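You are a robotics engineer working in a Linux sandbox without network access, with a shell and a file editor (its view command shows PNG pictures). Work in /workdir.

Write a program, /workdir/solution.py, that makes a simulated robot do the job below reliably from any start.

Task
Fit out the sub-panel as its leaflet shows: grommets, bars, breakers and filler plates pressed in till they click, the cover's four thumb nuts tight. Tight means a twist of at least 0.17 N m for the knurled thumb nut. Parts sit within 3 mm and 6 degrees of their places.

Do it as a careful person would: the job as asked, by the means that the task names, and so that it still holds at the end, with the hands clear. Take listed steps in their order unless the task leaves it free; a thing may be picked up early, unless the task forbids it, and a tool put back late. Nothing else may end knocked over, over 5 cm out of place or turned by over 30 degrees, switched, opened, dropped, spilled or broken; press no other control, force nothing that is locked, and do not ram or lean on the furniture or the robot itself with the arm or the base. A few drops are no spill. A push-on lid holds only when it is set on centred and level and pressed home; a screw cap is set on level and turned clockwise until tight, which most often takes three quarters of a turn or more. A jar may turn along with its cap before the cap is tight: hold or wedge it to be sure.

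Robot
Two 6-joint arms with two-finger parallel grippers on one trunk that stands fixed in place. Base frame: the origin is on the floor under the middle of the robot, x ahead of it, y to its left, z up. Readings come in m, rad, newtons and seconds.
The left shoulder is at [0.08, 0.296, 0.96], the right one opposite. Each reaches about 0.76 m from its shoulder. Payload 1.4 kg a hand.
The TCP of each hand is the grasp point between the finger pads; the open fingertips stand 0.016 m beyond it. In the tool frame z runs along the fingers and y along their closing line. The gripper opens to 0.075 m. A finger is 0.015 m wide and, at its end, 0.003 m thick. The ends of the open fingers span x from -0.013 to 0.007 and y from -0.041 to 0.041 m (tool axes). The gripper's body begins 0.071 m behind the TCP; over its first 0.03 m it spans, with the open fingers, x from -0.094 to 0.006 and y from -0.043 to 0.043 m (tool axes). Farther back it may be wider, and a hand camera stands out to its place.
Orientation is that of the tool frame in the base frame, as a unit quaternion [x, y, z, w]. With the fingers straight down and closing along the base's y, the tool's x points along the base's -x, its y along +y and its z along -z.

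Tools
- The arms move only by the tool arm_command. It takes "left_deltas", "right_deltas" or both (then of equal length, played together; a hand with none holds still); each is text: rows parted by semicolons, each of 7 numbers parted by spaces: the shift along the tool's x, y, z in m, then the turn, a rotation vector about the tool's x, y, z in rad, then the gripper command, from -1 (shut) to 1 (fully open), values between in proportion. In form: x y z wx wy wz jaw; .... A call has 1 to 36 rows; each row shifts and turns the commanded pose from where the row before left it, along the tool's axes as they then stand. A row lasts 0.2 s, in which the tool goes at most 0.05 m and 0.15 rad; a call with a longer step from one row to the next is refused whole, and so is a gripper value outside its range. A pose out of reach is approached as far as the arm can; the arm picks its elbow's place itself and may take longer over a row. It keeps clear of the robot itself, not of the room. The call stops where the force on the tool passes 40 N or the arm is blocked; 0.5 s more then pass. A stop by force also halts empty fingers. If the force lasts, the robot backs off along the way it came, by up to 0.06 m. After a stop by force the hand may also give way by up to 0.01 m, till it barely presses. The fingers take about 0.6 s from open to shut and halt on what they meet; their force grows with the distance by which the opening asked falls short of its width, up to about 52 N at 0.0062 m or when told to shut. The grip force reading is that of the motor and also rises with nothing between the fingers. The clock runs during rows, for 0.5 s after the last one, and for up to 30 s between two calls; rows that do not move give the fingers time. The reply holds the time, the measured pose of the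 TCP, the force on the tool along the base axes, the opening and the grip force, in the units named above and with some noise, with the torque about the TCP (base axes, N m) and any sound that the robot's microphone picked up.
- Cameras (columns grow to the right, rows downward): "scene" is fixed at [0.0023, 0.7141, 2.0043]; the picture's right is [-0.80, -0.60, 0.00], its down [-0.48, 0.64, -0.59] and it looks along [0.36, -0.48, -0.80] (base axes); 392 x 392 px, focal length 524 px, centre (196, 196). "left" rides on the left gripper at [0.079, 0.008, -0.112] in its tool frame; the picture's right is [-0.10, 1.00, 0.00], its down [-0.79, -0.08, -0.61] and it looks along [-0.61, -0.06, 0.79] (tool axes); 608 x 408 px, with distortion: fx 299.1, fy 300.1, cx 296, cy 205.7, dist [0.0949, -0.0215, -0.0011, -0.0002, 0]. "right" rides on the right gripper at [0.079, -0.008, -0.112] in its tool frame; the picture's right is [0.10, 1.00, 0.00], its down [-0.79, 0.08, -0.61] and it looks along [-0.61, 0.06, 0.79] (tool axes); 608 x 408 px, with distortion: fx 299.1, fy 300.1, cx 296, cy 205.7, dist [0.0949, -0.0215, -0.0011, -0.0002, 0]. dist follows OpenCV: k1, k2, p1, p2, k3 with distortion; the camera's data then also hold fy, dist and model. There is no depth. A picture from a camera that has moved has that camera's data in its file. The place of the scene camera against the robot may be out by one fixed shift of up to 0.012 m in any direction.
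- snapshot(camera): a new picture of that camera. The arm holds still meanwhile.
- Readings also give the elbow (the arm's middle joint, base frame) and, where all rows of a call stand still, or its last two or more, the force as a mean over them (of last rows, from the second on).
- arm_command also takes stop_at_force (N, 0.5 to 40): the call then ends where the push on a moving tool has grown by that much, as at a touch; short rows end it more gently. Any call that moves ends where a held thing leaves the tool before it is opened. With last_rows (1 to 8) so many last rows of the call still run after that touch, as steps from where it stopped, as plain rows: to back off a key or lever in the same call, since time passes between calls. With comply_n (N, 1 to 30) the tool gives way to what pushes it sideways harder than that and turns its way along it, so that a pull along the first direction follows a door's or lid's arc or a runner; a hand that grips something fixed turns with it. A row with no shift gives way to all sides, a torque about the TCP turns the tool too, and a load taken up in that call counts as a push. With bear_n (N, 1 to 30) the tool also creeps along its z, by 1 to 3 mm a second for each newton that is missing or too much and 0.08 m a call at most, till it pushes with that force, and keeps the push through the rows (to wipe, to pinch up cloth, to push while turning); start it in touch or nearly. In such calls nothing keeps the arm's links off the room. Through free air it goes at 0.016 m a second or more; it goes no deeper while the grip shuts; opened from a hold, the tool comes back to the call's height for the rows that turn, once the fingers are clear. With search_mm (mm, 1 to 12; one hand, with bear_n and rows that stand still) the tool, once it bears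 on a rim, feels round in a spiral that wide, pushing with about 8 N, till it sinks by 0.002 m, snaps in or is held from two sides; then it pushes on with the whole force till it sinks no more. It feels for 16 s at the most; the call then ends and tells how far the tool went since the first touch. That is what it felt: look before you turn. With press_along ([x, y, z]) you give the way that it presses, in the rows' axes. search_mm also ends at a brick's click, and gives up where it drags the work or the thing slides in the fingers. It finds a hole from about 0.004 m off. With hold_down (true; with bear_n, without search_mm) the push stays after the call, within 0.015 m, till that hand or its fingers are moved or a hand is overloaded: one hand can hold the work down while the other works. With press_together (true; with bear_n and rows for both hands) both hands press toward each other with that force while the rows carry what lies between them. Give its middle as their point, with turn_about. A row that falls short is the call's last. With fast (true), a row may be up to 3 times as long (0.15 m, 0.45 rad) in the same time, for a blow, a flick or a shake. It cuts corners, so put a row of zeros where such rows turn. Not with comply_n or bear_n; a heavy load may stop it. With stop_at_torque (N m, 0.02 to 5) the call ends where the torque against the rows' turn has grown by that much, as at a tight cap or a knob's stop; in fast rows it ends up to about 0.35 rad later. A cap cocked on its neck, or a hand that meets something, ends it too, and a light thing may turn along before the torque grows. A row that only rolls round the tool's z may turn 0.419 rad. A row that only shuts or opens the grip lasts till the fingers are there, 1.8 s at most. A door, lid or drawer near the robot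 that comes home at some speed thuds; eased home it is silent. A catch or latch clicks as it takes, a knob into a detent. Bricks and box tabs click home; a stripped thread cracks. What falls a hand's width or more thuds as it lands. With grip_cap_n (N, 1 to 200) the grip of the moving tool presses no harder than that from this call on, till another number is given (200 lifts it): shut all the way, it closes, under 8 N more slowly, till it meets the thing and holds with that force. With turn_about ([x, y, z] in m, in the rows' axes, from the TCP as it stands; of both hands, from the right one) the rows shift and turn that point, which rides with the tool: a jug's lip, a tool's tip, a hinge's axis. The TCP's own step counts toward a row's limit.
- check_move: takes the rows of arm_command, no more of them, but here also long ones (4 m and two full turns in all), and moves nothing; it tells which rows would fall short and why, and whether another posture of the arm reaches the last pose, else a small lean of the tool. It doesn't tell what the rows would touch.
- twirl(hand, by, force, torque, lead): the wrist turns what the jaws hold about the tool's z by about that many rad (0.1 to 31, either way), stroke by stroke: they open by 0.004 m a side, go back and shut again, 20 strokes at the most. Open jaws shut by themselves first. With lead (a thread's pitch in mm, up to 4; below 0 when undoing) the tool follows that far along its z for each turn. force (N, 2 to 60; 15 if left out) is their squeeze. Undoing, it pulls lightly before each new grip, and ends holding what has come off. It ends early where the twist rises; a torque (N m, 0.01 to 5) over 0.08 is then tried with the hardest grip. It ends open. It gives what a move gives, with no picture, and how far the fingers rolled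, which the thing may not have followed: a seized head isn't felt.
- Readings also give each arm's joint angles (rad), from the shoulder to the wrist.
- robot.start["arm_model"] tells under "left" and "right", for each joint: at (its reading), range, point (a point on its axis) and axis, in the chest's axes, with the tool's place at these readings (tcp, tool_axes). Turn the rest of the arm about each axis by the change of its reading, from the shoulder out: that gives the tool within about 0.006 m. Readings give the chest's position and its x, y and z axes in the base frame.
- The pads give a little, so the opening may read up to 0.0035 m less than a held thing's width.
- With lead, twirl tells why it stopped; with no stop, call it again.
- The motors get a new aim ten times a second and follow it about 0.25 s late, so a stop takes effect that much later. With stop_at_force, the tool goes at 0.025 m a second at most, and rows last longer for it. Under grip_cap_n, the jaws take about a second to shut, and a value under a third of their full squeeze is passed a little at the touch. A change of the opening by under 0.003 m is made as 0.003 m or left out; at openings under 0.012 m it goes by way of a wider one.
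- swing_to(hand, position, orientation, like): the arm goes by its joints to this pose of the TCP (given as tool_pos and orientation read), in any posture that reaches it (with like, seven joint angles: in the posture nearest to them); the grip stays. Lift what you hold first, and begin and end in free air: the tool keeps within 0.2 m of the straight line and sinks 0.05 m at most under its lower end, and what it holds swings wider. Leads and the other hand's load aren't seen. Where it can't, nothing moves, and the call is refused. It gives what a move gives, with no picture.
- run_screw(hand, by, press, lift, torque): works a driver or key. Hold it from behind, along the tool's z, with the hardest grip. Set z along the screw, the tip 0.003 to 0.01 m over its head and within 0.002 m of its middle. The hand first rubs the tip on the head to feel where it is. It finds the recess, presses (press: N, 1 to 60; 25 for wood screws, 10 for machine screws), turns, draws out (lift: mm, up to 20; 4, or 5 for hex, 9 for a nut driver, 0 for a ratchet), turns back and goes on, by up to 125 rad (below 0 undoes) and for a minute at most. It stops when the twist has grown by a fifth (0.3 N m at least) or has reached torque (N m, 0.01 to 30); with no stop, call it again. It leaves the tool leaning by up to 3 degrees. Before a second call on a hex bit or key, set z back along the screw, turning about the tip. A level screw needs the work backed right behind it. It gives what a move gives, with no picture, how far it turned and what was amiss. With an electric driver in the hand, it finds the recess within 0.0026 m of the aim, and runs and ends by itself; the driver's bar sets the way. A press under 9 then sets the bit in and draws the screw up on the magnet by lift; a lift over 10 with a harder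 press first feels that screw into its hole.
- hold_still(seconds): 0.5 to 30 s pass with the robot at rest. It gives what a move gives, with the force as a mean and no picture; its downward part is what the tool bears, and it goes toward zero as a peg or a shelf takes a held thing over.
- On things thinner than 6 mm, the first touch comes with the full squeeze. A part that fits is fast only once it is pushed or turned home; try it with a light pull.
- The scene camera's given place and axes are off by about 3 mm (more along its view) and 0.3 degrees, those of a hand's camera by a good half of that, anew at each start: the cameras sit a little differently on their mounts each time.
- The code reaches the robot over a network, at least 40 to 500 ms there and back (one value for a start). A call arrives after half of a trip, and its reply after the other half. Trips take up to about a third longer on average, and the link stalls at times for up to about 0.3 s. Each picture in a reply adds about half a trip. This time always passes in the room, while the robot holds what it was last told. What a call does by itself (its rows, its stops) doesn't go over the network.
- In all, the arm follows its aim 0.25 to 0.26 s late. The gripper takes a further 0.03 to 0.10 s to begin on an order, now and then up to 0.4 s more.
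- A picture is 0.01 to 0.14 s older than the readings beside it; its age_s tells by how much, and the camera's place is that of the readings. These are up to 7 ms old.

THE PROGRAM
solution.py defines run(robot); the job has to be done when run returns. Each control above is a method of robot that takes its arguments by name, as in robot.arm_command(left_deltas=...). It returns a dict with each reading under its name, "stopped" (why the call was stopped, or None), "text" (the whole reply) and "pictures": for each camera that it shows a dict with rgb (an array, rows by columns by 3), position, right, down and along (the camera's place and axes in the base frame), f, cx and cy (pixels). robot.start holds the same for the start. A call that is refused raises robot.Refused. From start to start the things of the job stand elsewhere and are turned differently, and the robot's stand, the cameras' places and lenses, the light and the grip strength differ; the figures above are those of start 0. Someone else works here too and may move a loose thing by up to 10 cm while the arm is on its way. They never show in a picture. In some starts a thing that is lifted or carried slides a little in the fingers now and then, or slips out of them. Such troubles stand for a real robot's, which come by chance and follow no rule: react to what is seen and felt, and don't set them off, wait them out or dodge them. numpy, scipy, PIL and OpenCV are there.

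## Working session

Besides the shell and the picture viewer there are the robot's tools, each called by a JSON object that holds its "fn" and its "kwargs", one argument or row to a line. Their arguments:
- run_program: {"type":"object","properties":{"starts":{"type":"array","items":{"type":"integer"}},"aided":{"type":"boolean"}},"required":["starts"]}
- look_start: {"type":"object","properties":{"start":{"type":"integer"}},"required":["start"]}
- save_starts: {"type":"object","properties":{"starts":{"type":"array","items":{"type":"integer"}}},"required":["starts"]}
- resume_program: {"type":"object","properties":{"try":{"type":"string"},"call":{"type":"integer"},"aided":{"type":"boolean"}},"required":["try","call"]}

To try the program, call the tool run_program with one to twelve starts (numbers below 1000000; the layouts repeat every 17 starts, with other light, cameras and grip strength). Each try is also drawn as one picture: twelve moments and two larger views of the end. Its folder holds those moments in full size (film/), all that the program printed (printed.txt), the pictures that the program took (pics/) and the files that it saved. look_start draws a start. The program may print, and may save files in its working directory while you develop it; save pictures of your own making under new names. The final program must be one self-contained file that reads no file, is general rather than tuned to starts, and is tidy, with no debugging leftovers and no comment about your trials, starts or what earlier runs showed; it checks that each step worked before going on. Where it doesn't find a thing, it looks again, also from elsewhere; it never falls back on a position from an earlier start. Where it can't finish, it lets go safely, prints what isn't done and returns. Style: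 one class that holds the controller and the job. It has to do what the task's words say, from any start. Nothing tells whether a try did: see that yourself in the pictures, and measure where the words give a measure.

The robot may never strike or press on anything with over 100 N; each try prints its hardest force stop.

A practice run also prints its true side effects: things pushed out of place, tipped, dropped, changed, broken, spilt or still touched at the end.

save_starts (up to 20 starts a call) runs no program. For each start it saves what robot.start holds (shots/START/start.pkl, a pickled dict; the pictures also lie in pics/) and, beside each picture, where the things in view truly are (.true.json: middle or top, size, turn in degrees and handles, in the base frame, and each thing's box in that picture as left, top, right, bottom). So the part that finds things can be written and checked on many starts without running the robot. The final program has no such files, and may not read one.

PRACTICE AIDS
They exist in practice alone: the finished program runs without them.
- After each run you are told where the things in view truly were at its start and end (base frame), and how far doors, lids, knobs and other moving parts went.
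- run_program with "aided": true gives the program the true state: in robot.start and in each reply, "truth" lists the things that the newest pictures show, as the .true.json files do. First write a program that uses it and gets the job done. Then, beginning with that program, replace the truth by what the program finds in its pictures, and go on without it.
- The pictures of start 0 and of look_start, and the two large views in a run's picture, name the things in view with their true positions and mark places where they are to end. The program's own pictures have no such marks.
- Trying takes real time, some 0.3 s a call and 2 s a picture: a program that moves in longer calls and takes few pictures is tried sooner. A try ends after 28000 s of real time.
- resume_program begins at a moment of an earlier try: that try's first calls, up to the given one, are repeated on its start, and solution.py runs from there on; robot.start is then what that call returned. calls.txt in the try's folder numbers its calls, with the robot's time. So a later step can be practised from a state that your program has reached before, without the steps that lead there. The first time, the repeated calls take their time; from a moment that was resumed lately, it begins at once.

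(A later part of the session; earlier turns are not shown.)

```bash
cd /workdir && cat src/a_geom.py src/c_models.py src/e_job.py
```

```text
"""Fit out the sub-panel: grommets, bars, breakers, cover, thumb nuts and filler plates.

Everything is found by fitting solid models to the hand cameras' pictures. The panel also serves as the
target on which the arms' readings are calibrated. Poses are 4 x 4 matrices in metres; models are drawn in mm.
"""
from functools import lru_cache
from types import SimpleNamespace as NS

import cv2
import numpy as np
from scipy.spatial import ConvexHull
from scipy.spatial.transform import Rotation

# ---------------------------------------------------------------- poses

X, Y, Z = 0, 1, 2
UP = np.array([0.0, 0.0, 1.0])


def frame(shift=(0, 0, 0), turn=(0, 0, 0)):
    shift, turn = np.broadcast_arrays(np.asarray(shift, float), np.asarray(turn, float))
    T = np.zeros(shift.shape[:-1] + (4, 4))
    T[..., :3, :3] = Rotation.from_rotvec(turn.reshape(-1, 3).copy()).as_matrix().reshape(T[..., :3, :3].shape)
    T[..., :3, 3], T[..., 3, 3] = shift, 1
    return T


def about(axis, angle):
    angle = np.asarray(angle, float)
    T = np.zeros(angle.shape + (4, 4))
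    i, j = (axis + 1) % 3, (axis + 2) % 3
    T[..., axis, axis] = T[..., 3, 3] = 1
    T[..., i, i] = T[..., j, j] = np.cos(angle)
    T[..., j, i] = np.sin(angle)
    T[..., i, j] = -T[..., j, i]
    return T


def inv(T):
    out = np.zeros_like(T)
    out[..., :3, :3] = np.swapaxes(T[..., :3, :3], -1, -2)
    out[..., :3, 3] = -(out[..., :3, :3] @ T[..., :3, 3:])[..., 0]
    out[..., 3, 3] = 1
    return out


def put(T, points):
    """Points (n, 3) carried by one pose or by each of a stack of poses; one point by one pose."""
    points = np.asarray(points, float)
    shift = T[..., :3, 3] if points.ndim == 1 else T[..., None, :3, 3]
    return points @ np.swapaxes(T[..., :3, :3], -1, -2) + shift


def twist(T):
    """A pose as its shift and rotation vector."""
    turn = Rotation.from_matrix(T[..., :3, :3].reshape(-1, 3, 3)).as_rotvec()
    return np.concatenate([T[..., :3, 3], turn.reshape(T.shape[:-2] + (3,))], -1)


def untwist(v):
    return frame(v[..., :3], v[..., 3:])


def flat_poses(rows, height):
    """Level poses from rows of x, y and yaw."""
    T = about(Z, rows[..., 2])
    T[..., :2, 3], T[..., Z, 3] = rows[..., :2], height
    return T


def lifted(T, height):
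    return frame(np.multiply.outer(height, UP)) @ T


def aimed(at, heading, lean, roll=0):
    """A tool pose with the fingers leaning from straight down toward a heading."""
    return frame(at) @ about(Z, heading) @ about(Y, np.pi - lean) @ about(Z, roll)


def norm(v):
    return np.linalg.norm(v, axis=-1)


def grid(*axes):
    return np.stack(np.meshgrid(*axes, indexing='ij'), -1).reshape(-1, len(axes))


def settle_fit(misses, x, trusted):
    """Robust least squares for a nearly linear problem; the first `trusted` misses are never outliers."""
    for _ in range(2):
        r = misses(x)
        J = np.array([misses(x + d) - r for d in 1e-5 * np.eye(len(x))]).T * 1e5
        w = np.ones(len(r))
        for _ in range(8):
            d = -np.linalg.solve(J.T @ (J * w[:, None]), J.T @ (w * r))
            w[trusted:] = 1 / (1 + ((r + J @ d)[trusted:] / 2.5) ** 2)
        x = x + d
    return x


# ---------------------------------------------------------------- the arm

AXES = (Z, Y, Y, Y, X, Z)
JOINTS = [0, 1, 3, 4, 5, 6]
MASSES = ((1, (0, 0, 0.13), 1.2), (2, (-0.04, 0, 0.12), 0.9), (3, (0, 0, 0.04), 0.4), (4, (0, 0, 0.02), 0.4),
          (5, (0, 0, 0.07), 0.6))


def arm_geometry(model, chest):
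    """Links and limits of an arm, with its joints counted from the upright posture."""
    at, axis, point, limits = (np.array(model[key])[JOINTS] for key in ('at', 'axis', 'point', 'range'))
    side = np.sign(axis[0, Z])
    sign, zero = np.array([side, 1, 1, 1, side, side]), np.array([0, 0, 0, 0, np.pi / 2, 0])
    q = (at - zero) * sign
    point = np.vstack([point, model['tcp']]) + chest
    point[4] = point[5] = point[5] + axis[5] * ((point[4] - point[5]) @ axis[5])
    links, T = [], np.eye(4)
    for i in range(7):
        links.append(put(inv(T), point[i]))
        T = T @ frame(links[-1]) @ (about(AXES[i], q[i]) if i < 6 else np.eye(4))
    limits = np.sort((limits - zero[:, None]) * sign[:, None], 1)
    return NS(links=np.array(links), shifts=frame(links), limits=limits, sign=sign, zero=zero)


def link_frames(arm, q):
    T, out = np.eye(4), []
    for i in range(6):
        T = T @ arm.shifts[i] @ about(AXES[i], q[..., i])
        out.append(T)
    return out + [T @ arm.shifts[6]]


def forward(arm, q):
    return link_frames(arm, q)[6]


def inverse(arm, T):
    L, R = arm.links, T[..., :3, :3]
    wrist = T[..., :3, 3] - R @ L[6] - L[0]
    q0 = np.arctan2(wrist[..., Y], wrist[..., X])
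    M = about(Z, -q0)[..., :3, :3] @ R
    pitch = np.arctan2(M[..., 0, 2], M[..., 2, 2]) % (2 * np.pi)
    r = np.hypot(wrist[..., X], wrist[..., Y]) - L[1, X] - L[4, Z] * np.sin(pitch)
    h = wrist[..., Z] - L[1, Z] - L[4, Z] * np.cos(pitch)
    upper, fore = L[2, Z], np.hypot(L[3, X], L[3, Z])
    elbow = np.arccos(((r * r + h * h - upper ** 2 - fore ** 2) / (2 * upper * fore)).clip(-1, 1))
    q1 = np.arctan2(r, h) - np.arctan2(fore * np.sin(elbow), upper + fore * np.cos(elbow))
    q2 = elbow + np.arctan2(-L[3, X], L[3, Z])
    return np.stack([q0, q1, q2, pitch - q1 - q2, -np.arcsin(M[..., 1, 2].clip(-1, 1)),
                     np.arctan2(M[..., 1, 0], M[..., 1, 1])], -1)


def slack(arm, q):
    """How far a posture is from the joints' limits and from a stretched elbow."""
    return np.minimum(np.minimum(q - arm.limits[:, 0], arm.limits[:, 1] - q).min(-1), q[..., 2] - 0.45)


def sag(arm, q):
    """What the joints give under the arm's weight, unseen by the motors."""
    F = link_frames(arm, q)
    torque = np.zeros(q.shape)
    for j in (3, 4):
        for link, centre, mass in MASSES:
            if link >= j:
                lever = F[link][..., :3, :3] @ np.array(centre) + F[link][..., :3, 3] - F[j][..., :3, 3]
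                torque[..., j] -= (np.cross(lever, 9.81 * mass * UP) * F[j][..., :3, AXES[j]]).sum(-1)
    return np.array([0, 0, 0, 0.009, 0, 0]) * torque + np.array([0, 0, 0, 0.002, 0.004, 0]) * np.tanh(torque / 0.1)


# ---------------------------------------------------------------- the things of the job

TABLE_Z = 0.74
PANEL_HEIGHT = 21.8
PITCH, SLOT_Y, SLOT_Z = 26.2, 17.9, 10.1
HOLES = [(-75, 81), (0, 81), (75, 81)]
SEAT_X, SEAT_Y = 65, -64.1
STUDS = [(-147.2, -87.3), (147.2, 87.3), (147.2, -87.3), (-147.2, 87.3)]
RIM = 61.6


def ridge(axis, at, width, span, **options):
    """A rib or rail of the slots, at a place along an axis."""
    pts = [(at + s * half, t, z) for s in (-1, 1) for t in span for half, z in ((width / 2, SLOT_Z), (width / 2, 14.5), (0.9, 15.9))]
    return solid('black', np.array(pts)[:, [axis, 1 - axis, Z]], step=6, **options)


def panel_shape():
    """x runs to the right, y to the back, z up from the panel's floor."""
    solids = [box('steel', 330, 210, (-3.2, 0), step=8), box('board', 360, 236, (-PANEL_HEIGHT, -3.2), step=8),
              box('black', 271.2, (-22.4, 58.4), (0, SLOT_Z), step=5)]
    for s, paint in ((-1, 'white'), (1, 'green')):
        solids += [box('steel', (s * 162.4, s * 165), 210, (0, RIM), step=6), box('steel', 330, (s * 102.4, s * 105), (0, RIM), step=6),
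                   ridge(Y, SLOT_Y + s * 36.6, 6.2, (-133, 133)),
                   box(paint, (s * SEAT_X - 50, s * SEAT_X + 50), (SEAT_Y - 12.9, SEAT_Y + 12.9), (0, 7.6), top=0.9, step=4)]
    for x, y in STUDS:
        solids += [box('steel', np.sign(x) * np.array([132, 165]), np.sign(y) * np.array([72, 105]), (RIM - 2.4, RIM), step=3),
                   rod('metal', (x, y), 5, (RIM, RIM + 18.2), sides=12)]
    solids += [rod('hole', at, 21.6, (0, 0.1), sides=24) for at in HOLES]
    solids += [ridge(X, k * PITCH, 5.4, (SLOT_Y - 36, SLOT_Y + 36), edges=abs(k) == 5) for k in range(-5, 6)]
    for x in np.arange(-4.5, 5) * PITCH:
        solids.append(box('copper', (x - 6.2, x + 6.2), (24.7, 47.2), (SLOT_Z, SLOT_Z + 0.1), step=3))
    return shape(solids)


def finger_solids(side):
    """One finger in the tool's frame, with its pad on y = 0; rows are x, z and its inner and outer y."""
    pieces = [[(-5.7, 15, 0, 2.2), (6.6, 15, 0, 2.2), (7.9, -14, 0, 6.6), (-27, -14, 0, 6.6)],
              [(7.9, -14, 0, 6.6), (-27, -14, 0, 6.6), (8, -55, 2.9, 23.5), (-50, -55, 0, 23.5), (-46, -35, 0, 14)],
              [(8.5, -55, 2, 24), (-98, -46, 0, 24), (-60, -42, 0, 21), (9, -68, 2, 24), (-98, -68, 0, 24)]]
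    return [solid('hand', [(x, side * y, z) for x, z, *ys in rows for y in ys], step=2, edges=i < 2)
            for i, rows in enumerate(pieces)]


PANEL = panel_shape()
FINGERS = {side: shape(finger_solids(side)) for side in (-1, 1)}
PALM = shape([box('hand', (-94, 9), 92, (-101, -57), edges=False), rod('hand', (-44, 0), 58, (-165, -101), edges=False)])
TABLE = shape([box('wood', 2000, 2000, (-20, 0), edges=False)])
TRUNK = shape([box('hand', (-200, 163), 816, (0, 893)), *(rod('hand', (60, y), 146, (0, 1020), sides=8) for y in (-300, 300))])
BACKDROP = shape([box('board', 1200, (205, 500), (-20, 300), edges=False)])
CLUTTER = shape([box('board', 1200, (-250, 205), (-20, 60), edges=False)])
PANEL_DOTS = speckles(PANEL, 1600)
PANEL_DOTS = PANEL_DOTS[(PANEL_DOTS[:, 5] > 0.5) | (PANEL_DOTS[:, 4] < -0.5)]

# The hand as an obstacle and as points to keep clear; the farther from the fingertips, the more room a point needs.
WRIST = shape(PALM.solids + [box('hand', (-80, -8), 80, (-200, -150)), box('hand', (68, 104), 52, (-144, -106)),
                             box('hand', (-20, 80), 30, (-150, -118))])
LIMBS = {1: shape([box('hand', 84, 84, (-42, 300), edges=False)]),
         2: shape([box('hand', (-92, 36), 76, (-36, 70), edges=False), box('hand', (-92, -24), 72, (70, 275), edges=False)]),
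         3: shape([box('hand', 70, 76, (-35, 75), edges=False)])}
PAD = np.array([0, 0, 0.010])
FINGER_POINTS = np.vstack([shell(FINGERS[1].solids[:1], 0.004), shell(FINGERS[1].solids[1:], 0.012)])
HAND_POINTS = np.vstack([FINGER_POINTS, FINGER_POINTS * (1, -1, 1), shell(WRIST.solids, 0.022)])
HAND_SPREAD = np.outer(np.repeat([0.5, -0.5, 0], [len(FINGER_POINTS)] * 2 + [len(HAND_POINTS) - 2 * len(FINGER_POINTS)]), (0, 1, 0))
FINGER_TIPS, TIPS_SPREAD = (a[HAND_POINTS[:, Z] > -0.015] for a in (HAND_POINTS, HAND_SPREAD))
PAD_POINTS = np.array([(x, 0, z) for z in np.arange(15, -15, -1.5) for x in np.arange(6.6, -5.8 + (z - 15) * 0.73, -1.5)]) / 1000
HAND_DOUBT = 0.045 * np.maximum(norm(HAND_POINTS - PAD) - 0.015, 0)


def hand_shapes(width, T=np.eye(4), body=WRIST):
    gap = (width if width > 0.001 else -0.0015) / 2
    return [(FINGERS[side], T @ frame((0, side * gap, 0))) for side in (-1, 1)] + [(body, T)]


def hand_room(things, tools, widths):
    """The room between a list of (shape, pose) and the hand, at each of its poses and openings."""
    pts = put(tools, HAND_POINTS + np.multiply.outer(widths, HAND_SPREAD))
    return (gaps(things, pts, 0.028) - HAND_DOUBT).min(-1)
# ---------------------------------------------------------------- the controller and the job

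# An arm's reading errors: its base (shift, turn), its joints' zeros, its camera's mount (shift, turn).
ERROR_MEAN = np.r_[0, 0, 0, 0, -0.016, 0, 0, 0.01, 0.015, -0.017, np.zeros(8)]
ERROR_SPREAD = np.r_[[0.002] * 3, 0.006, 0.008, 0.003, 0.015, 0.012, 0.015, 0.05, 0.04, 0.04, [0.002] * 3, [0.004] * 3]
BACKLASH = 0.0022
SPRINGS = np.array([80, 80, 80, 10, 10, 10])
STICTION = np.array([3.3, 13.5, 4.5, 5, 5.5, 4]) / 1000
FLEX = 0.075
TIGHT = 0.26
SWAY = 3.5
FULL_OPENING = 0.075
SURVEY = [(0, 0.16, 1.0, 0), (0, 0.3, 1.02, 10), (5, 0.36, 1.04, 25), (-20, 0.34, 1.04, 25), (-22, 0.2, 1.0, 3)]
NUDGES = 0.0013 * np.array([(0, 0), (1, 0), (-1, 0), (0, 1), (0, -1), (2, 1), (-2, -1), (-2, 1), (2, -1)])
MEETINGS = frame((0.4, 0, 0.97), Rotation.random(900, random_state=0).as_rotvec())


class Setback(Exception):
    """A step did not go as planned."""


class NoWay(Setback):
    """No part is known that could be brought to its seat."""


class Job:
    def __init__(self, robot):
        self.robot, self.reading = robot, robot.start
        self.hands = [self.new_hand(name, side) for name, side in (('left', 1), ('right', -1))]
        self.panel, self.sightings, self.parts, self.bounds, self.area = None, [], [], [], None
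        self.clicked, self.random, self.mishaps, self.lost = False, np.random.default_rng(0), 0, None

    # ------------------------------------------------------------ readings and calibration

    def new_hand(self, name, side):
        arm = arm_geometry(self.reading['arm_model'][name], np.array([0, 0, 0.96]))
        hand = NS(name=name, side=side, arm=arm, errors=ERROR_MEAN.copy(), play=0.0, q=None, jaw=1.0, held=None,
                  grip=None, astray=False, bias=np.zeros(6), strain=np.zeros(6), mount_fits=[])
        self.read(hand)
        hand.aim = hand.q.copy()
        hand.mount = inv(forward(arm, hand.q)) @ develop(self.reading['pictures'][name]).read
        return hand

    def read(self, hand):
        """The joints' readings are coarse: sharpen them with the reading of the tool's pose."""
        r, arm = {key[len(hand.name) + 1:]: v for key, v in self.reading.items() if key.startswith(hand.name)}, hand.arm
        q = (np.array(r['joint angles'])[JOINTS] - arm.zero) * arm.sign
        back = inv(forward(arm, q))
        weight = 1 / np.repeat([1.2e-4, 1e-3], 3)
        J = twist(back @ forward(arm, q + 1e-4 * np.eye(6))).T * 1e4 * weight[:, None]
        miss = twist(back @ frame(r['tool_pos'], Rotation.from_quat(r['orientation']).as_rotvec())) * weight
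        q += np.linalg.solve(J.T @ J + np.eye(6) / 4e-4 ** 2, J.T @ miss)
        if hand.q is not None:
            hand.play = np.clip(hand.play + hand.q[0] - q[0], -BACKLASH, BACKLASH)
        hand.q, hand.width, hand.force, hand.moment = q, r['width'], np.array(r['force']), np.array(r['moment'])

    @staticmethod
    def base_of(hand, errors):
        return hand.arm.shifts[0] @ untwist(errors[:6]) @ inv(hand.arm.shifts[0])

    def tool(self, hand, q=None, play=None, errors=None):
        """Where the tool truly is at these readings."""
        q, errors = hand.q - hand.strain if q is None else q, hand.errors if errors is None else errors
        play = np.multiply.outer(hand.play if play is None else play, np.eye(6)[0])
        return self.base_of(hand, errors) @ forward(hand.arm, q + errors[6:12] + sag(hand.arm, q) + play)

    def joints(self, hand, T):
        """The readings at which the tool truly is at T."""
        q = inverse(hand.arm, inv(self.base_of(hand, hand.errors)) @ T)
        return q - hand.errors[6:12] - sag(hand.arm, q)

    def other(self, hand):
        return self.hands[hand is self.hands[0]]

    @staticmethod
    def limbs(hand, q=None):
        frames = link_frames(hand.arm, hand.q if q is None else q)
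        return [(model, frames[joint]) for joint, model in LIMBS.items()]

    def arm_shapes(self, hand, q=None):
        return self.limbs(hand, q) + hand_shapes(hand.width, self.tool(hand, q))

    def camera_mount(self, hand, errors=None):
        return hand.mount @ untwist((hand.errors if errors is None else errors)[12:])

    def view_of(self, hand, picture):
        view = develop(picture)
        view.hand, view.play, view.width = hand, hand.play, hand.width
        view.q = inverse(hand.arm, view.read @ inv(hand.mount)) - hand.strain
        back = inv(self.locate(view).pose)
        robot = [(model, back @ T) for model, T in self.limbs(hand) + self.arm_shapes(self.other(hand)) + [(TRUNK, np.eye(4))]]
        hit = cast(hand_shapes(hand.width, inv(self.camera_mount(hand)), PALM) + robot, rays_at(view, coarse_pixels(view)))
        blocked = (hit.thing >= 0).reshape(-1, len(range(0, view.size[0], COARSE))).astype(np.uint8)
        view.whole = view.valid
        view.valid = view.whole & (cv2.dilate(cv2.resize(blocked, view.size), np.ones((9, 9))) == 0)
        return view

    def locate(self, view):
        view.pose = self.tool(view.hand, view.q, view.play) @ self.camera_mount(view.hand)
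        return view

    def sight_panel(self, view, found):
        """Keep a fit of the panel for the calibration; a little is allowed for what the arm's model lacks."""
        loose = np.linalg.inv(found.info + stiffness(1, 1)) + np.linalg.inv(stiffness(4e-4, 0.0015))
        self.sightings.append(NS(hand=view.hand, q=view.q, play=view.play, back=inv(found.T),
                                 root=np.linalg.cholesky(np.linalg.inv(loose)).T))

    def calibrate(self):
        """Fit the panel's place and both arms' reading errors to all sightings of the panel."""
        stacks = [[np.array([getattr(s, key) for s in self.sightings if s.hand is hand])
                   for key in ('q', 'play', 'back', 'root')] for hand in self.hands]

        def place(x):
            return frame((x[0], x[1], TABLE_Z + PANEL_HEIGHT / 1000), (0, 0, x[2]))

        def misses(x):
            errors = x[3:].reshape(2, -1)
            out = [((errors - ERROR_MEAN) / ERROR_SPREAD).ravel()]
            for hand, e, (q, play, back, root) in zip(self.hands, errors, stacks):
                out += [m.root @ twist(m.back @ inv(self.camera_mount(hand, e))) for m in hand.mount_fits]
                if len(q):
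                    seen = inv(self.tool(hand, q, play, e) @ self.camera_mount(hand, e)) @ place(x)
                    out.append(np.einsum('nij,nj->ni', root, twist(back @ seen)).ravel())
            return np.concatenate(out)

        start = np.r_[twist(self.panel)[[0, 1, 5]], self.hands[0].errors, self.hands[1].errors]
        x = settle_fit(misses, start, len(start) - 3)
        self.panel = place(x)
        self.hands[0].errors, self.hands[1].errors = x[3:].reshape(2, -1)
        self.misses = misses(x)  #dbg

    def fit_mount(self, view):
        """The open fingers in a picture tell how the camera sits on the hand."""
        hand = view.hand
        pair = shape([solid('hand', put(T, s.pts) * 1000, step=2)
                      for model, T in hand_shapes(view.width)[:2] for s in model.solids[:2]])
        lower = NS(**{**vars(view), 'valid': view.whole & (np.arange(view.size[1]) < view.centre[1] + 90)[:, None]})
        found = fit(lower, pair, inv(hand.mount), prior=stiffness(0.02, 0.004), reaches=(5, 3, 2))
        if found and found.score > 0.4:
            loose = np.linalg.inv(found.info + stiffness(0.02, 0.004)) + np.linalg.inv(stiffness(4e-4, 0.002))
            hand.mount_fits.append(NS(back=inv(found.T), root=np.linalg.cholesky(np.linalg.inv(loose)).T))

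    # ------------------------------------------------------------ finding the panel

    def spot_panel(self, view):
        """Search one view for the panel, by its colours and then by its edges."""
        view.suits = rate_paints(view)
        explain(view, [(TABLE, frame((0, 0, TABLE_Z)))])
        trials = grid(np.arange(0.25, 0.76, 0.025), np.arange(-0.4, 0.41, 0.025), np.radians(np.arange(-150, -29, 12)))
        poses = flat_poses(trials, TABLE_Z + PANEL_HEIGHT / 1000)
        gain, area = np.hstack([gains(view, PANEL_DOTS, some) for some in np.array_split(poses, 50)])
        if area[gain.argmax()] < 15000:
            return None
        T = inv(view.pose) @ poses[gain.argmax()]
        for span, count, blur in (((0.045, 0.045, 0.21), (17, 17, 11), 2.5), ((0.008, 0.008, 0.04), (7, 7, 7), 1.5)):
            poses = T @ flat_poses(grid(*[np.linspace(-1, 1, n) for n in count]) * span, 0)
            T = poses[edge_gains(view, outline(view, PANEL, T), poses, blur).argmax()]
        view.coarse, view.best = T, (gain.max(), area[gain.argmax()])  #dbg
        found = fit(view, PANEL, T, reaches=(10, 8, 6, 4, 3, 2, 1.5))
        return found if found and found.score > 0.45 and found.count > 400 else None
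```

```bash
cd /workdir && cat src/f_motion.py src/g_find.py
```

```text
    # ------------------------------------------------------------ moving

    def hear(self, reply):
        self.reading = reply
        self.clicked |= 'snap' in reply.get('heard', '')
        for hand in self.hands:
            self.read(hand)
        odd = {k: v for k, v in self.reading.items() if not k.startswith(('left_', 'right_', 'chest', 'left joints', 'right joints', 'stops so')) and k not in ('time', 'text', 'pictures', 'truth') and v}  #dbg
        if odd: log('   reply:', odd.get('stopped', '')[:70], odd.get('heard', ''), [k for k in odd if not k.startswith(('stopped', 'heard'))] or '')  #dbg

    def command(self, hand, rows, **options):
        text = ';'.join(' '.join(f'{v:.6f}' for v in (*row, hand.jaw)) for row in rows)
        self.hear(self.robot.arm_command(**{hand.name + '_deltas': text}, **options))
        short = [text for key, text in self.reading.items() if 'out of reach' in key]
        if self.reading['stopped'] or short:
            hand.aim, hand.astray, hand.strain = hand.q + hand.bias, True, np.zeros(6)
            raise Setback(self.reading['stopped'] or short[0])

    def send(self, hand, aims, **options):
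        """Command a list of postures, one a row unless that is too long a step."""
        knots = np.vstack([hand.aim, np.clip(aims, *(hand.arm.limits + (0.02, -0.02)).T)])
        aims = np.vstack([np.linspace(a, b, 2 + int(rows))[1:] for a, b, rows in zip(knots, knots[1:], self.rows(hand, knots, 0.046, 0.143))])
        for i in range(0, len(aims), 36):
            poses = forward(hand.arm, np.vstack([hand.aim, aims[i:i + 36]]))
            self.command(hand, twist(inv(poses[:-1]) @ poses[1:]), **options)
            hand.aim = aims[i:i + 36][-1]
            self.check_hold(hand)

    @staticmethod
    def rows(hand, postures, shift, turn):
        """How many rows of this size it takes from each posture to the next."""
        poses = forward(hand.arm, postures)
        moves = twist(inv(poses[:-1]) @ poses[1:])
        return np.maximum(norm(moves[:, :3]) / shift, norm(moves[:, 3:]) / turn)

    def glide(self, hand, postures, step=0.04, **options):
        """Aim through these postures, easing in and out; after a long way, give the links time to catch up."""
        knots = np.vstack([hand.aim, postures])
        fine = np.vstack([np.linspace(a, b, 12, endpoint=False) for a, b in zip(knots, knots[1:])] + [knots[-1]])
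        swing = np.abs(np.diff(fine[:, :3], axis=0)).max(1)
        rows = np.r_[0, np.cumsum(np.maximum(self.rows(hand, fine, step, min(0.13, 5 * step)), swing / 0.11) + 1e-9)]
        count = int(np.ceil(rows[-1])) + (2 if rows[-1] > 1 else 0)
        pace = np.minimum(np.minimum(np.arange(count), np.arange(count)[::-1]) + 0.7, 2.2)
        times = np.cumsum(np.r_[pace, np.zeros(min(5, int(swing.sum() / 0.1)))]) / pace.sum() * rows[-1]
        self.send(hand, np.array([np.interp(times, rows, column) for column in fine.T]).T, **options)

    def set_jaw(self, hand, width, **options):
        hand.jaw = float(np.clip(2 * width / FULL_OPENING - 1, -1, 1))
        self.send(hand, [hand.aim], **options)

    def snapshot(self, hand):
        return self.view_of(hand, self.robot.snapshot(camera=hand.name)['pictures'][hand.name])

    def rates(self, hand, q, point=(0, 0, 0)):
        """Shift of a point of the tool, and its turn, per turn of each joint (base axes)."""
        F = link_frames(hand.arm, q)
        axes = np.array([F[j][:3, AXES[j]] for j in range(6)])
        return np.c_[np.cross(axes, put(F[6], point) - np.array([T[:3, 3] for T in F[:6]])), axes].T

    def friction(self, hand, q):
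        """How far each joint's aim has to lead before it moves."""
        return STICTION * (1, 2 * norm(forward(hand.arm, q)[:2, 3] - hand.arm.links[0, :2]), 1, 1, 1, 1)

    def move(self, hand, postures, step=0.04, free=True, **options):
        """Bring the readings along these postures, allowing for the joints' friction; in free air, learn their sag."""
        knots = np.vstack([hand.q - hand.strain, postures])
        way, friction = np.tanh(np.diff(knots, axis=0) / 0.0015), self.friction(hand, knots[-1])
        hand.strain = np.zeros(6)
        self.glide(hand, knots + hand.bias + friction * np.vstack([way[:1], way]), step, **options)
        if free:
            lag = hand.aim - hand.q
            hand.bias += 0.5 * (lag - friction * way[-1] - hand.bias) * (np.abs(knots[-1] - knots[-2]) > 0.0015)
            hand.bias = hand.bias.clip(lag - friction - 0.004, lag + friction + 0.004).clip(-0.025, 0.025)

    def slide(self, hand, T, step=0.012, free=True):
        """Take the tool to T in a straight line."""
        here = self.tool(hand)
        way = twist(inv(here) @ T)
        shares = np.linspace(0, 1, 2 + int(norm(way[:3]) / 0.02 + norm(way[3:]) / 0.1))[1:, None]
        self.move(hand, self.joints(hand, here @ untwist(shares * way)), step, free)

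    def miss(self, hand, T, point=PAD):
        return put(self.tool(hand), point) - put(T, point)

    def correct(self, hand, T, point, spare=0.002, free=True):
        """One step toward T that leaves small errors of height and turn alone, since chasing them only adds jitter."""
        here, miss = self.tool(hand), self.miss(hand, T, point)
        turn, pivot = twist(T @ inv(here))[3:], put(here, point)
        shift = miss.clip(-spare, spare) * UP - miss
        self.slide(hand, frame(pivot + shift, turn - turn.clip(-0.008, 0.008)) @ frame(-pivot) @ here, 0.006, free)

    def settle(self, hand, T, within=0.001, point=PAD, tries=8, spare=0.002):
        """Correct till a point of the tool is where it should be."""
        trace = []  #dbg
        for _ in range(tries):
            miss = self.miss(hand, T, point)
            trace.append(f'{norm(miss[:2]) * 1000:.1f}/{miss[Z] * 1000:.0f}')  #dbg
            if norm(miss[:2]) < within and abs(miss[Z]) < spare:
                break
            self.correct(hand, T, point, spare / 2)
        log('   settle', *trace, (self.miss(hand, T, point) * 1000).round(1))  #dbg

    def press(self, hand, T, forces, point):
        """Push with these forces, one a row, at a point of the tool that is kept over its place at T."""
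        q = self.joints(hand, lifted(T, self.miss(hand, T, point)[Z]))
        push = forces @ self.rates(hand, q, point)[:3] / SPRINGS
        self.send(hand, q + hand.bias + (1 + FLEX) * push + self.friction(hand, q) * np.tanh(push / 0.004))
        hand.strain = FLEX * push[-1]

    def withdraw(self, hand, distance=0.035):
        """Draw the fingers back along themselves, or upward where the arm can't."""
        tools = lifted(self.tool(hand) @ frame(np.outer((1, 0.6, 0.3, 0), -distance * UP)), distance * np.array((0, 0.4, 0.7, 1)))
        self.slide(hand, tools[self.comfort(hand, self.joints(hand, tools)).argmax()])

    def comfort(self, hand, postures):
        """From below 0 to 1: how safely postures are within reach and clear of things."""
        return np.minimum(slack(hand.arm, postures) / 0.1, self.room_along(hand, postures) / 0.008).clip(max=1)

    def regain(self, hand, rise=0.0):
        """After a halt the commanded pose is not known exactly: command one outright."""
        T = lifted(forward(hand.arm, hand.q + hand.bias), rise)
        if slack(hand.arm, inverse(hand.arm, T)) < 0.02:
            T = forward(hand.arm, hand.q + 0.1 * (self.home(hand) - hand.q))
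        try:
            self.hear(self.robot.swing_to(hand=hand.name, position=T[:3, 3].tolist(), like=self.reading[hand.name + '_joint angles'],
                                          orientation=Rotation.from_matrix(T[:3, :3]).as_quat().tolist()))
        except self.robot.Refused as refusal:
            log('   regain refused', refusal)  #dbg
            return
        hand.astray = bool(self.reading['stopped'])
        hand.aim = hand.q + hand.bias if hand.astray else inverse(hand.arm, T)
        log('   regain', ((hand.aim - hand.q) * 1000).round(), self.reading['stopped'])  #dbg

    @staticmethod
    def wrist_room(hand, postures):
        return gaps([(TRUNK, np.eye(4))], link_frames(hand.arm, postures)[3][..., :3, 3], 0.1) - 0.035

    def room_along(self, hand, postures):
        """The room that the hand and what it holds have at each posture."""
        tools, other = self.tool(hand, postures), self.other(hand)
        things = self.obstacles(hand.held) + hand_shapes(other.width, self.tool(other))
        room = hand_room(things, tools, np.full(len(tools), max(hand.width, (hand.jaw + 1) / 2 * FULL_OPENING)))
        if hand.held:
            room = np.minimum(room, gaps(things, put(tools @ inv(hand.grip.tool), hand.held.kind.skin)).min(-1))
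        return np.minimum(room, self.wrist_room(hand, postures))

    def travel(self, hand, goal):
        """Go to a posture by the simplest way that is clear."""
        if hand.astray:
            self.regain(hand)
        rise, home = np.array([0, -0.12, 0, 0.12, 0, 0]), self.home(hand)
        ends = np.minimum(self.room_along(hand, np.array([hand.q, goal])), 0.016)
        ways = [[hand.q + a * rise, *via, goal + b * rise, goal] for via in ([], [home], [np.r_[goal[0], home[1:]]])
                for a, b in ((0, 0), (1, 1), (2, 1), (1, 2), (2, 2), (3, 3), (4, 4))]
        best = NS(room=-1)
        for way in ways:
            knots = np.vstack([hand.q, way])
            path = np.vstack([np.linspace(a, b, 1 + int(np.abs(b - a).max() / 0.03), endpoint=False) for a, b in zip(knots, knots[1:])])
            far = np.min([np.abs(path - q).max(1) / 0.1 + end / 0.016 for q, end in zip((hand.q, goal), ends)], 0).clip(0, 1)
            room = (self.room_along(hand, path) - 0.013 * far).min()
            if room > best.room:
                best = NS(room=room, way=knots[1:][norm(np.diff(knots, axis=0)) > 0])
            if room > 0:
                break
        log(f'   travel {hand.name} way {ways.index(way) if False else len(best.way)} room {best.room * 1000:.0f} ends', (ends * 1000).round())  #dbg
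        if len(best.way):
            self.move(hand, best.way)

    def home(self, hand):
        return self.joints(hand, aimed((0.22, 0.3 * hand.side, 1.0), 0, 0))

    def rest(self, hand):
        if np.abs(hand.q - self.home(hand)).max() > 0.1:
            self.travel(hand, self.home(hand))

    # ------------------------------------------------------------ finding the parts

    def scene(self, without=None):
        return [(TABLE, frame((0, 0, TABLE_Z))), (PANEL, self.panel)] + [
            (part.kind.model, part.pose) for part in self.parts if part is not without]

    def around(self, view, pose, without=None):
        """What may hide or border a thing at this pose, in the camera's frame."""
        back, toward = inv(view.pose), pose[:3, 3] - view.pose[:3, 3]
        things = self.scene(without)
        offsets = np.array([put(T, model.corners.mean(0)) for model, T in things]) - view.pose[:3, 3]
        reach = np.array([norm(model.high - model.low) / 2 + 0.09 for model, _ in things])
        near = norm(np.cross(offsets, toward / norm(toward))) < reach
        return [(model, back @ T) for (model, T), keep in zip(things, near) if keep]

    @staticmethod
    def total_gain(views, dots, poses):
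        total = np.zeros(len(poses))
        for view in views:
            P = put(inv(view.pose), poses[:, :3, 3])
            seen = np.flatnonzero((np.abs(pixels(view, P) - view.size / 2) < view.size / 2 + 40).all(1) & (norm(P) < 0.65))
            for some in np.array_split(seen, len(seen) * len(dots) // 100000 + 1):
                gain, area = gains(view, dots, poses[some])
                total[some] += gain - area
        return total

    def seeds(self, views):
        """Places on the table where the pictures show something that is not yet accounted for."""
        spots = put(self.panel, np.c_[grid(np.arange(-0.6, 0.6, 0.007), np.arange(-0.28, 0.23, 0.007), [-0.008])])
        total, count = np.zeros(len(spots)), np.full(len(spots), 1e-3)
        for view in views:
            P = put(inv(view.pose), spots)
            u, v = (pixels(view, P) / COARSE + 0.5).clip(0, np.array(view.depth.shape[::-1]) - 1).astype(int).T
            weight = (P[:, Z] < view.depth[v, u] + 0.003) * (P[:, Z] > 0) * (norm(P) < 0.65) / norm(P) ** 4
            total, count = total + weight * -view.known[v, u], count + weight
        return spots[total / count > 1.0, :2]

    def refine(self, views, offer):
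        """Climb from a rough pose on the table to the best gain near it."""
        kind, place = offer.kind, twist(offer.pose @ inv(offer.rest.pose))[[0, 1, 5]]
        steps = grid((0, -0.5, 0.5), (0, -0.5, 0.5), np.array([0, -1, 1]) / kind.radius if kind.turns else [0])
        for span in (1, 1, 0.5, 0.5, 0.25):
            places = place + span * kind.step * steps
            gain = self.total_gain(views, offer.rest.dots, flat_poses(places, TABLE_Z) @ offer.rest.pose)
            place = places[gain.argmax()]
        offer.pose, offer.merit = flat_poses(place, TABLE_Z) @ offer.rest.pose, gain.max()

    def fit_lying(self, view, part, closely=False):
        """Fit a part that lies on something level to one view's edges."""
        prior, up = stiffness(0.005, 0.08 if part.kind.turns else 0.002, frame(part.kind.middle)), part.pose[Z, :3]
        prior += stiffness((1, 1, 0.002 if closely else 0.001), (0.005, 0.005, 9), frame(part.kind.middle) @ inv(part.pose * (1, 1, 1, 0) + np.diag((0, 0, 0, 1))))
        problem = view, part.kind.model, inv(view.pose) @ part.pose, self.around(view, part.pose, part), prior
        return seek(*problem) if closely else fit(*problem, (6, 3, 1.5))

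    def recheck(self, view, part):
        """Set a lying part's pose as a close view shows it; gives how well they agree, or None if too little of it shows."""
        found = self.fit_lying(view, part)
        if found and found.score < 0.6:
            found = self.fit_lying(view, part, closely=True)
        if not found or found.count < len(part.kind.model.marks) / 14:
            return None
        middle, shift = put(part.pose, part.kind.middle), view.pose @ found.T @ inv(part.pose)
        log(f'   recheck {part.kind.name} {found.score:.2f} {found.count}/{len(part.kind.model.marks)}', ((put(shift, middle) - middle) * 1000).round(1), (twist(shift)[3:] * 1000).round())  #dbg
        if found.score > 0.35:
            part.pose = frame(put(shift, middle)) @ about(Z, twist(shift)[5]) @ frame(-middle) @ part.pose
        return found.score

    def identify(self, view, part):
        """Tell by its colours whether a part is another of the same form or lies end for end; True if it was mistaken."""
        options = [(kind, part.pose @ about(Z, turn)) for kind in KINDS.values() for turn in (0, np.pi)[:1 + (kind.turns == 1)]
                   if np.allclose(kind.model.corners, part.kind.model.corners)]
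        if len(options) == 1:
            return False
        view.suits, merits = rate_paints(view), []
        for kind, pose in options:
            explain(view, self.scene(part)[2:] + [(kind.model, pose)])
            merits.append(view.known[view.depth > 0].sum())
        known = next(i for i, (kind, _) in enumerate(options) if kind is part.kind)
        merits = np.array(merits) - merits[known]
        log('   identify', part.kind.name, merits.round())  #dbg
        if merits.max() > 40:
            part.kind, part.pose = options[merits.argmax()]
        return merits.max() > 40

    def loose(self):
        return [part for part in self.parts if not part.fitted and not any(part is hand.held for hand in self.hands)]

    def forget(self, part):
        log('FORGET', part.kind.name, put(part.pose, part.kind.middle).round(3))  #dbg
        self.parts = [other for other in self.parts if other is not part]

    def review(self, view, target):
        """Check a part and its neighbours against a new view; True if they lie as was thought."""
        same = True
        for part in self.loose():
            if gaps([(part.kind.model, part.pose)], put(target.pose, target.kind.few[:, :3]), 0.07).min() < 0.06:
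                score = self.recheck(view, part)
                if score is not None and score < 0.3 or part is target and not score:
                    self.forget(part)
                    same = False
        return same

    def sharpen(self, views, part):
        """Set a lying part's pose from the edges in the nearest views; gives how well they agree with it."""
        kind, middle, seen = part.kind, put(part.pose, part.kind.middle), []
        for view in sorted(views, key=lambda view: norm(view.pose[:3, 3] - middle)):
            if len(seen) < 4 and np.abs(pixels(view, put(inv(view.pose), middle)) / view.size - 0.5).max() < 0.5 + kind.radius:
                marks = outline(view, kind.model, inv(view.pose) @ part.pose, self.around(view, part.pose, part))
                seen += [(view, marks)] * (len(marks.idx) > len(kind.model.marks) / 14)
        if not seen:
            return 0
        for span, count, blur in ((0.004 + min(kind.radius, 0.05) / 5, 9, 2), (0.002, 3, 1.2)):
            steps = np.linspace(-span, span, count)
            moves = frame(middle) @ flat_poses(grid(steps, steps, steps[::2] / kind.radius * 0.8 if kind.turns else [0]), 0) @ frame(-middle)
            gain = sum(edge_gains(view, marks, inv(view.pose) @ moves @ part.pose, blur) for view, marks in seen)
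            part.pose = moves[gain.argmax()] @ part.pose
        part.edge = gain.max() / len(seen)  #dbg
        middle, found = put(part.pose, kind.middle), [(0, 0, 0, 0, 1e-9)]
        for view, _ in seen:
            f = self.fit_lying(view, part)
            if f:
                shift = view.pose @ f.T @ inv(part.pose)
                found.append([*(put(shift, middle) - middle)[:2], twist(shift)[5], f.score, f.count / f.T[Z, 3] ** 2])
        found = np.array(found)
        part.scores = found[1:, 3]  #dbg
        x, y, yaw = np.average(found[:, :3], 0, found[:, 4] * found[:, 3] ** 4 + 1e-9)
        part.pose = frame(middle + (x, y, 0)) @ about(Z, yaw) @ frame(-middle) @ part.pose
        return np.average(found[:, 3], 0, found[:, 4] * found[:, 3] + 1e-9)

    def find_parts(self, views):
        """Add the parts that are not yet known. The best offer is checked ever more closely till it is taken or dropped."""
        for view in views:
            view.suits = rate_paints(self.locate(view))
            explain(view, self.scene())
        for family in FAMILIES:
            seeds = self.seeds(views)
            offers = [offer for kind in family if self.missing(kind) and len(seeds) for offer in self.offers(views, kind, seeds)]
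            patience = 120 * sum(self.missing(kind) for kind in family)
            while offers and patience:
                patience -= 1
                best = offers.pop(np.argmax([offer.merit for offer in offers]))
                if best.stage == 0:
                    self.refine(views, best)
                elif best.stage == 1:
                    best.score = self.sharpen(views, best)
                    best.merit = self.total_gain(views, best.rest.dots, best.pose[None])[0] * min(1, best.score / 0.62) ** 2
                else:
                    log('found', best.kind.name, put(best.pose, best.kind.middle).round(3), f'{best.score:.2f} {best.merit:.0f}')  #dbg
                    self.parts.append(best)
                    for view in views:
                        explain(view, [(best.kind.model, best.pose)], afresh=False)
                    offers = [offer for offer in offers if self.missing(offer.kind) and not overlap(offer, best)]
                    continue
                best.stage += 1
                twin = any(o.kind is best.kind and o.stage >= best.stage and norm(twist(inv(o.pose) @ best.pose) * (1, 1, 1, 0.03, 0.03, 0.03)) < 0.003 for o in offers)
                if best.merit > 0 and best.score > 0.35 and not twin and not any(overlap(best, part) for part in self.parts):
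                    offers.append(best)

    def missing(self, kind):
        return max(0, kind.count - sum(part.kind is kind for part in self.parts))

    def offers(self, views, kind, seeds):
        """Rough poses of a kind of part that suit the pictures better than those next to them."""
        yaws = np.arange(0, 2 * np.pi / kind.turns, min(0.35, 2 * kind.step / kind.radius)) if kind.turns else np.zeros(1)
        seeds = np.unique(np.round(seeds / kind.step), axis=0) * kind.step
        places = np.c_[np.repeat(seeds, len(yaws), 0), np.tile(yaws, len(seeds))]
        found = []
        for rest in kind.rests:
            poses = flat_poses(places, TABLE_Z) @ rest.pose
            gain = np.zeros(len(poses))
            likely = self.total_gain(views, rest.key, poses) > 0 if len(rest.key) else gain == 0
            gain[likely] = self.total_gain(views, rest.few, poses[likely])
            while gain.max() > 0:
                i = gain.argmax()
                found.append(NS(kind=kind, rest=rest, pose=poses[i], merit=gain[i], stage=0, score=1, fitted=False))
                same_way = np.cos((places[:, 2] - places[i, 2]) * kind.turns) > 0.7
                gain[(norm(places[:, :2] - places[i, :2]) < 2.5 * kind.step) & same_way] = 0
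        return found
```

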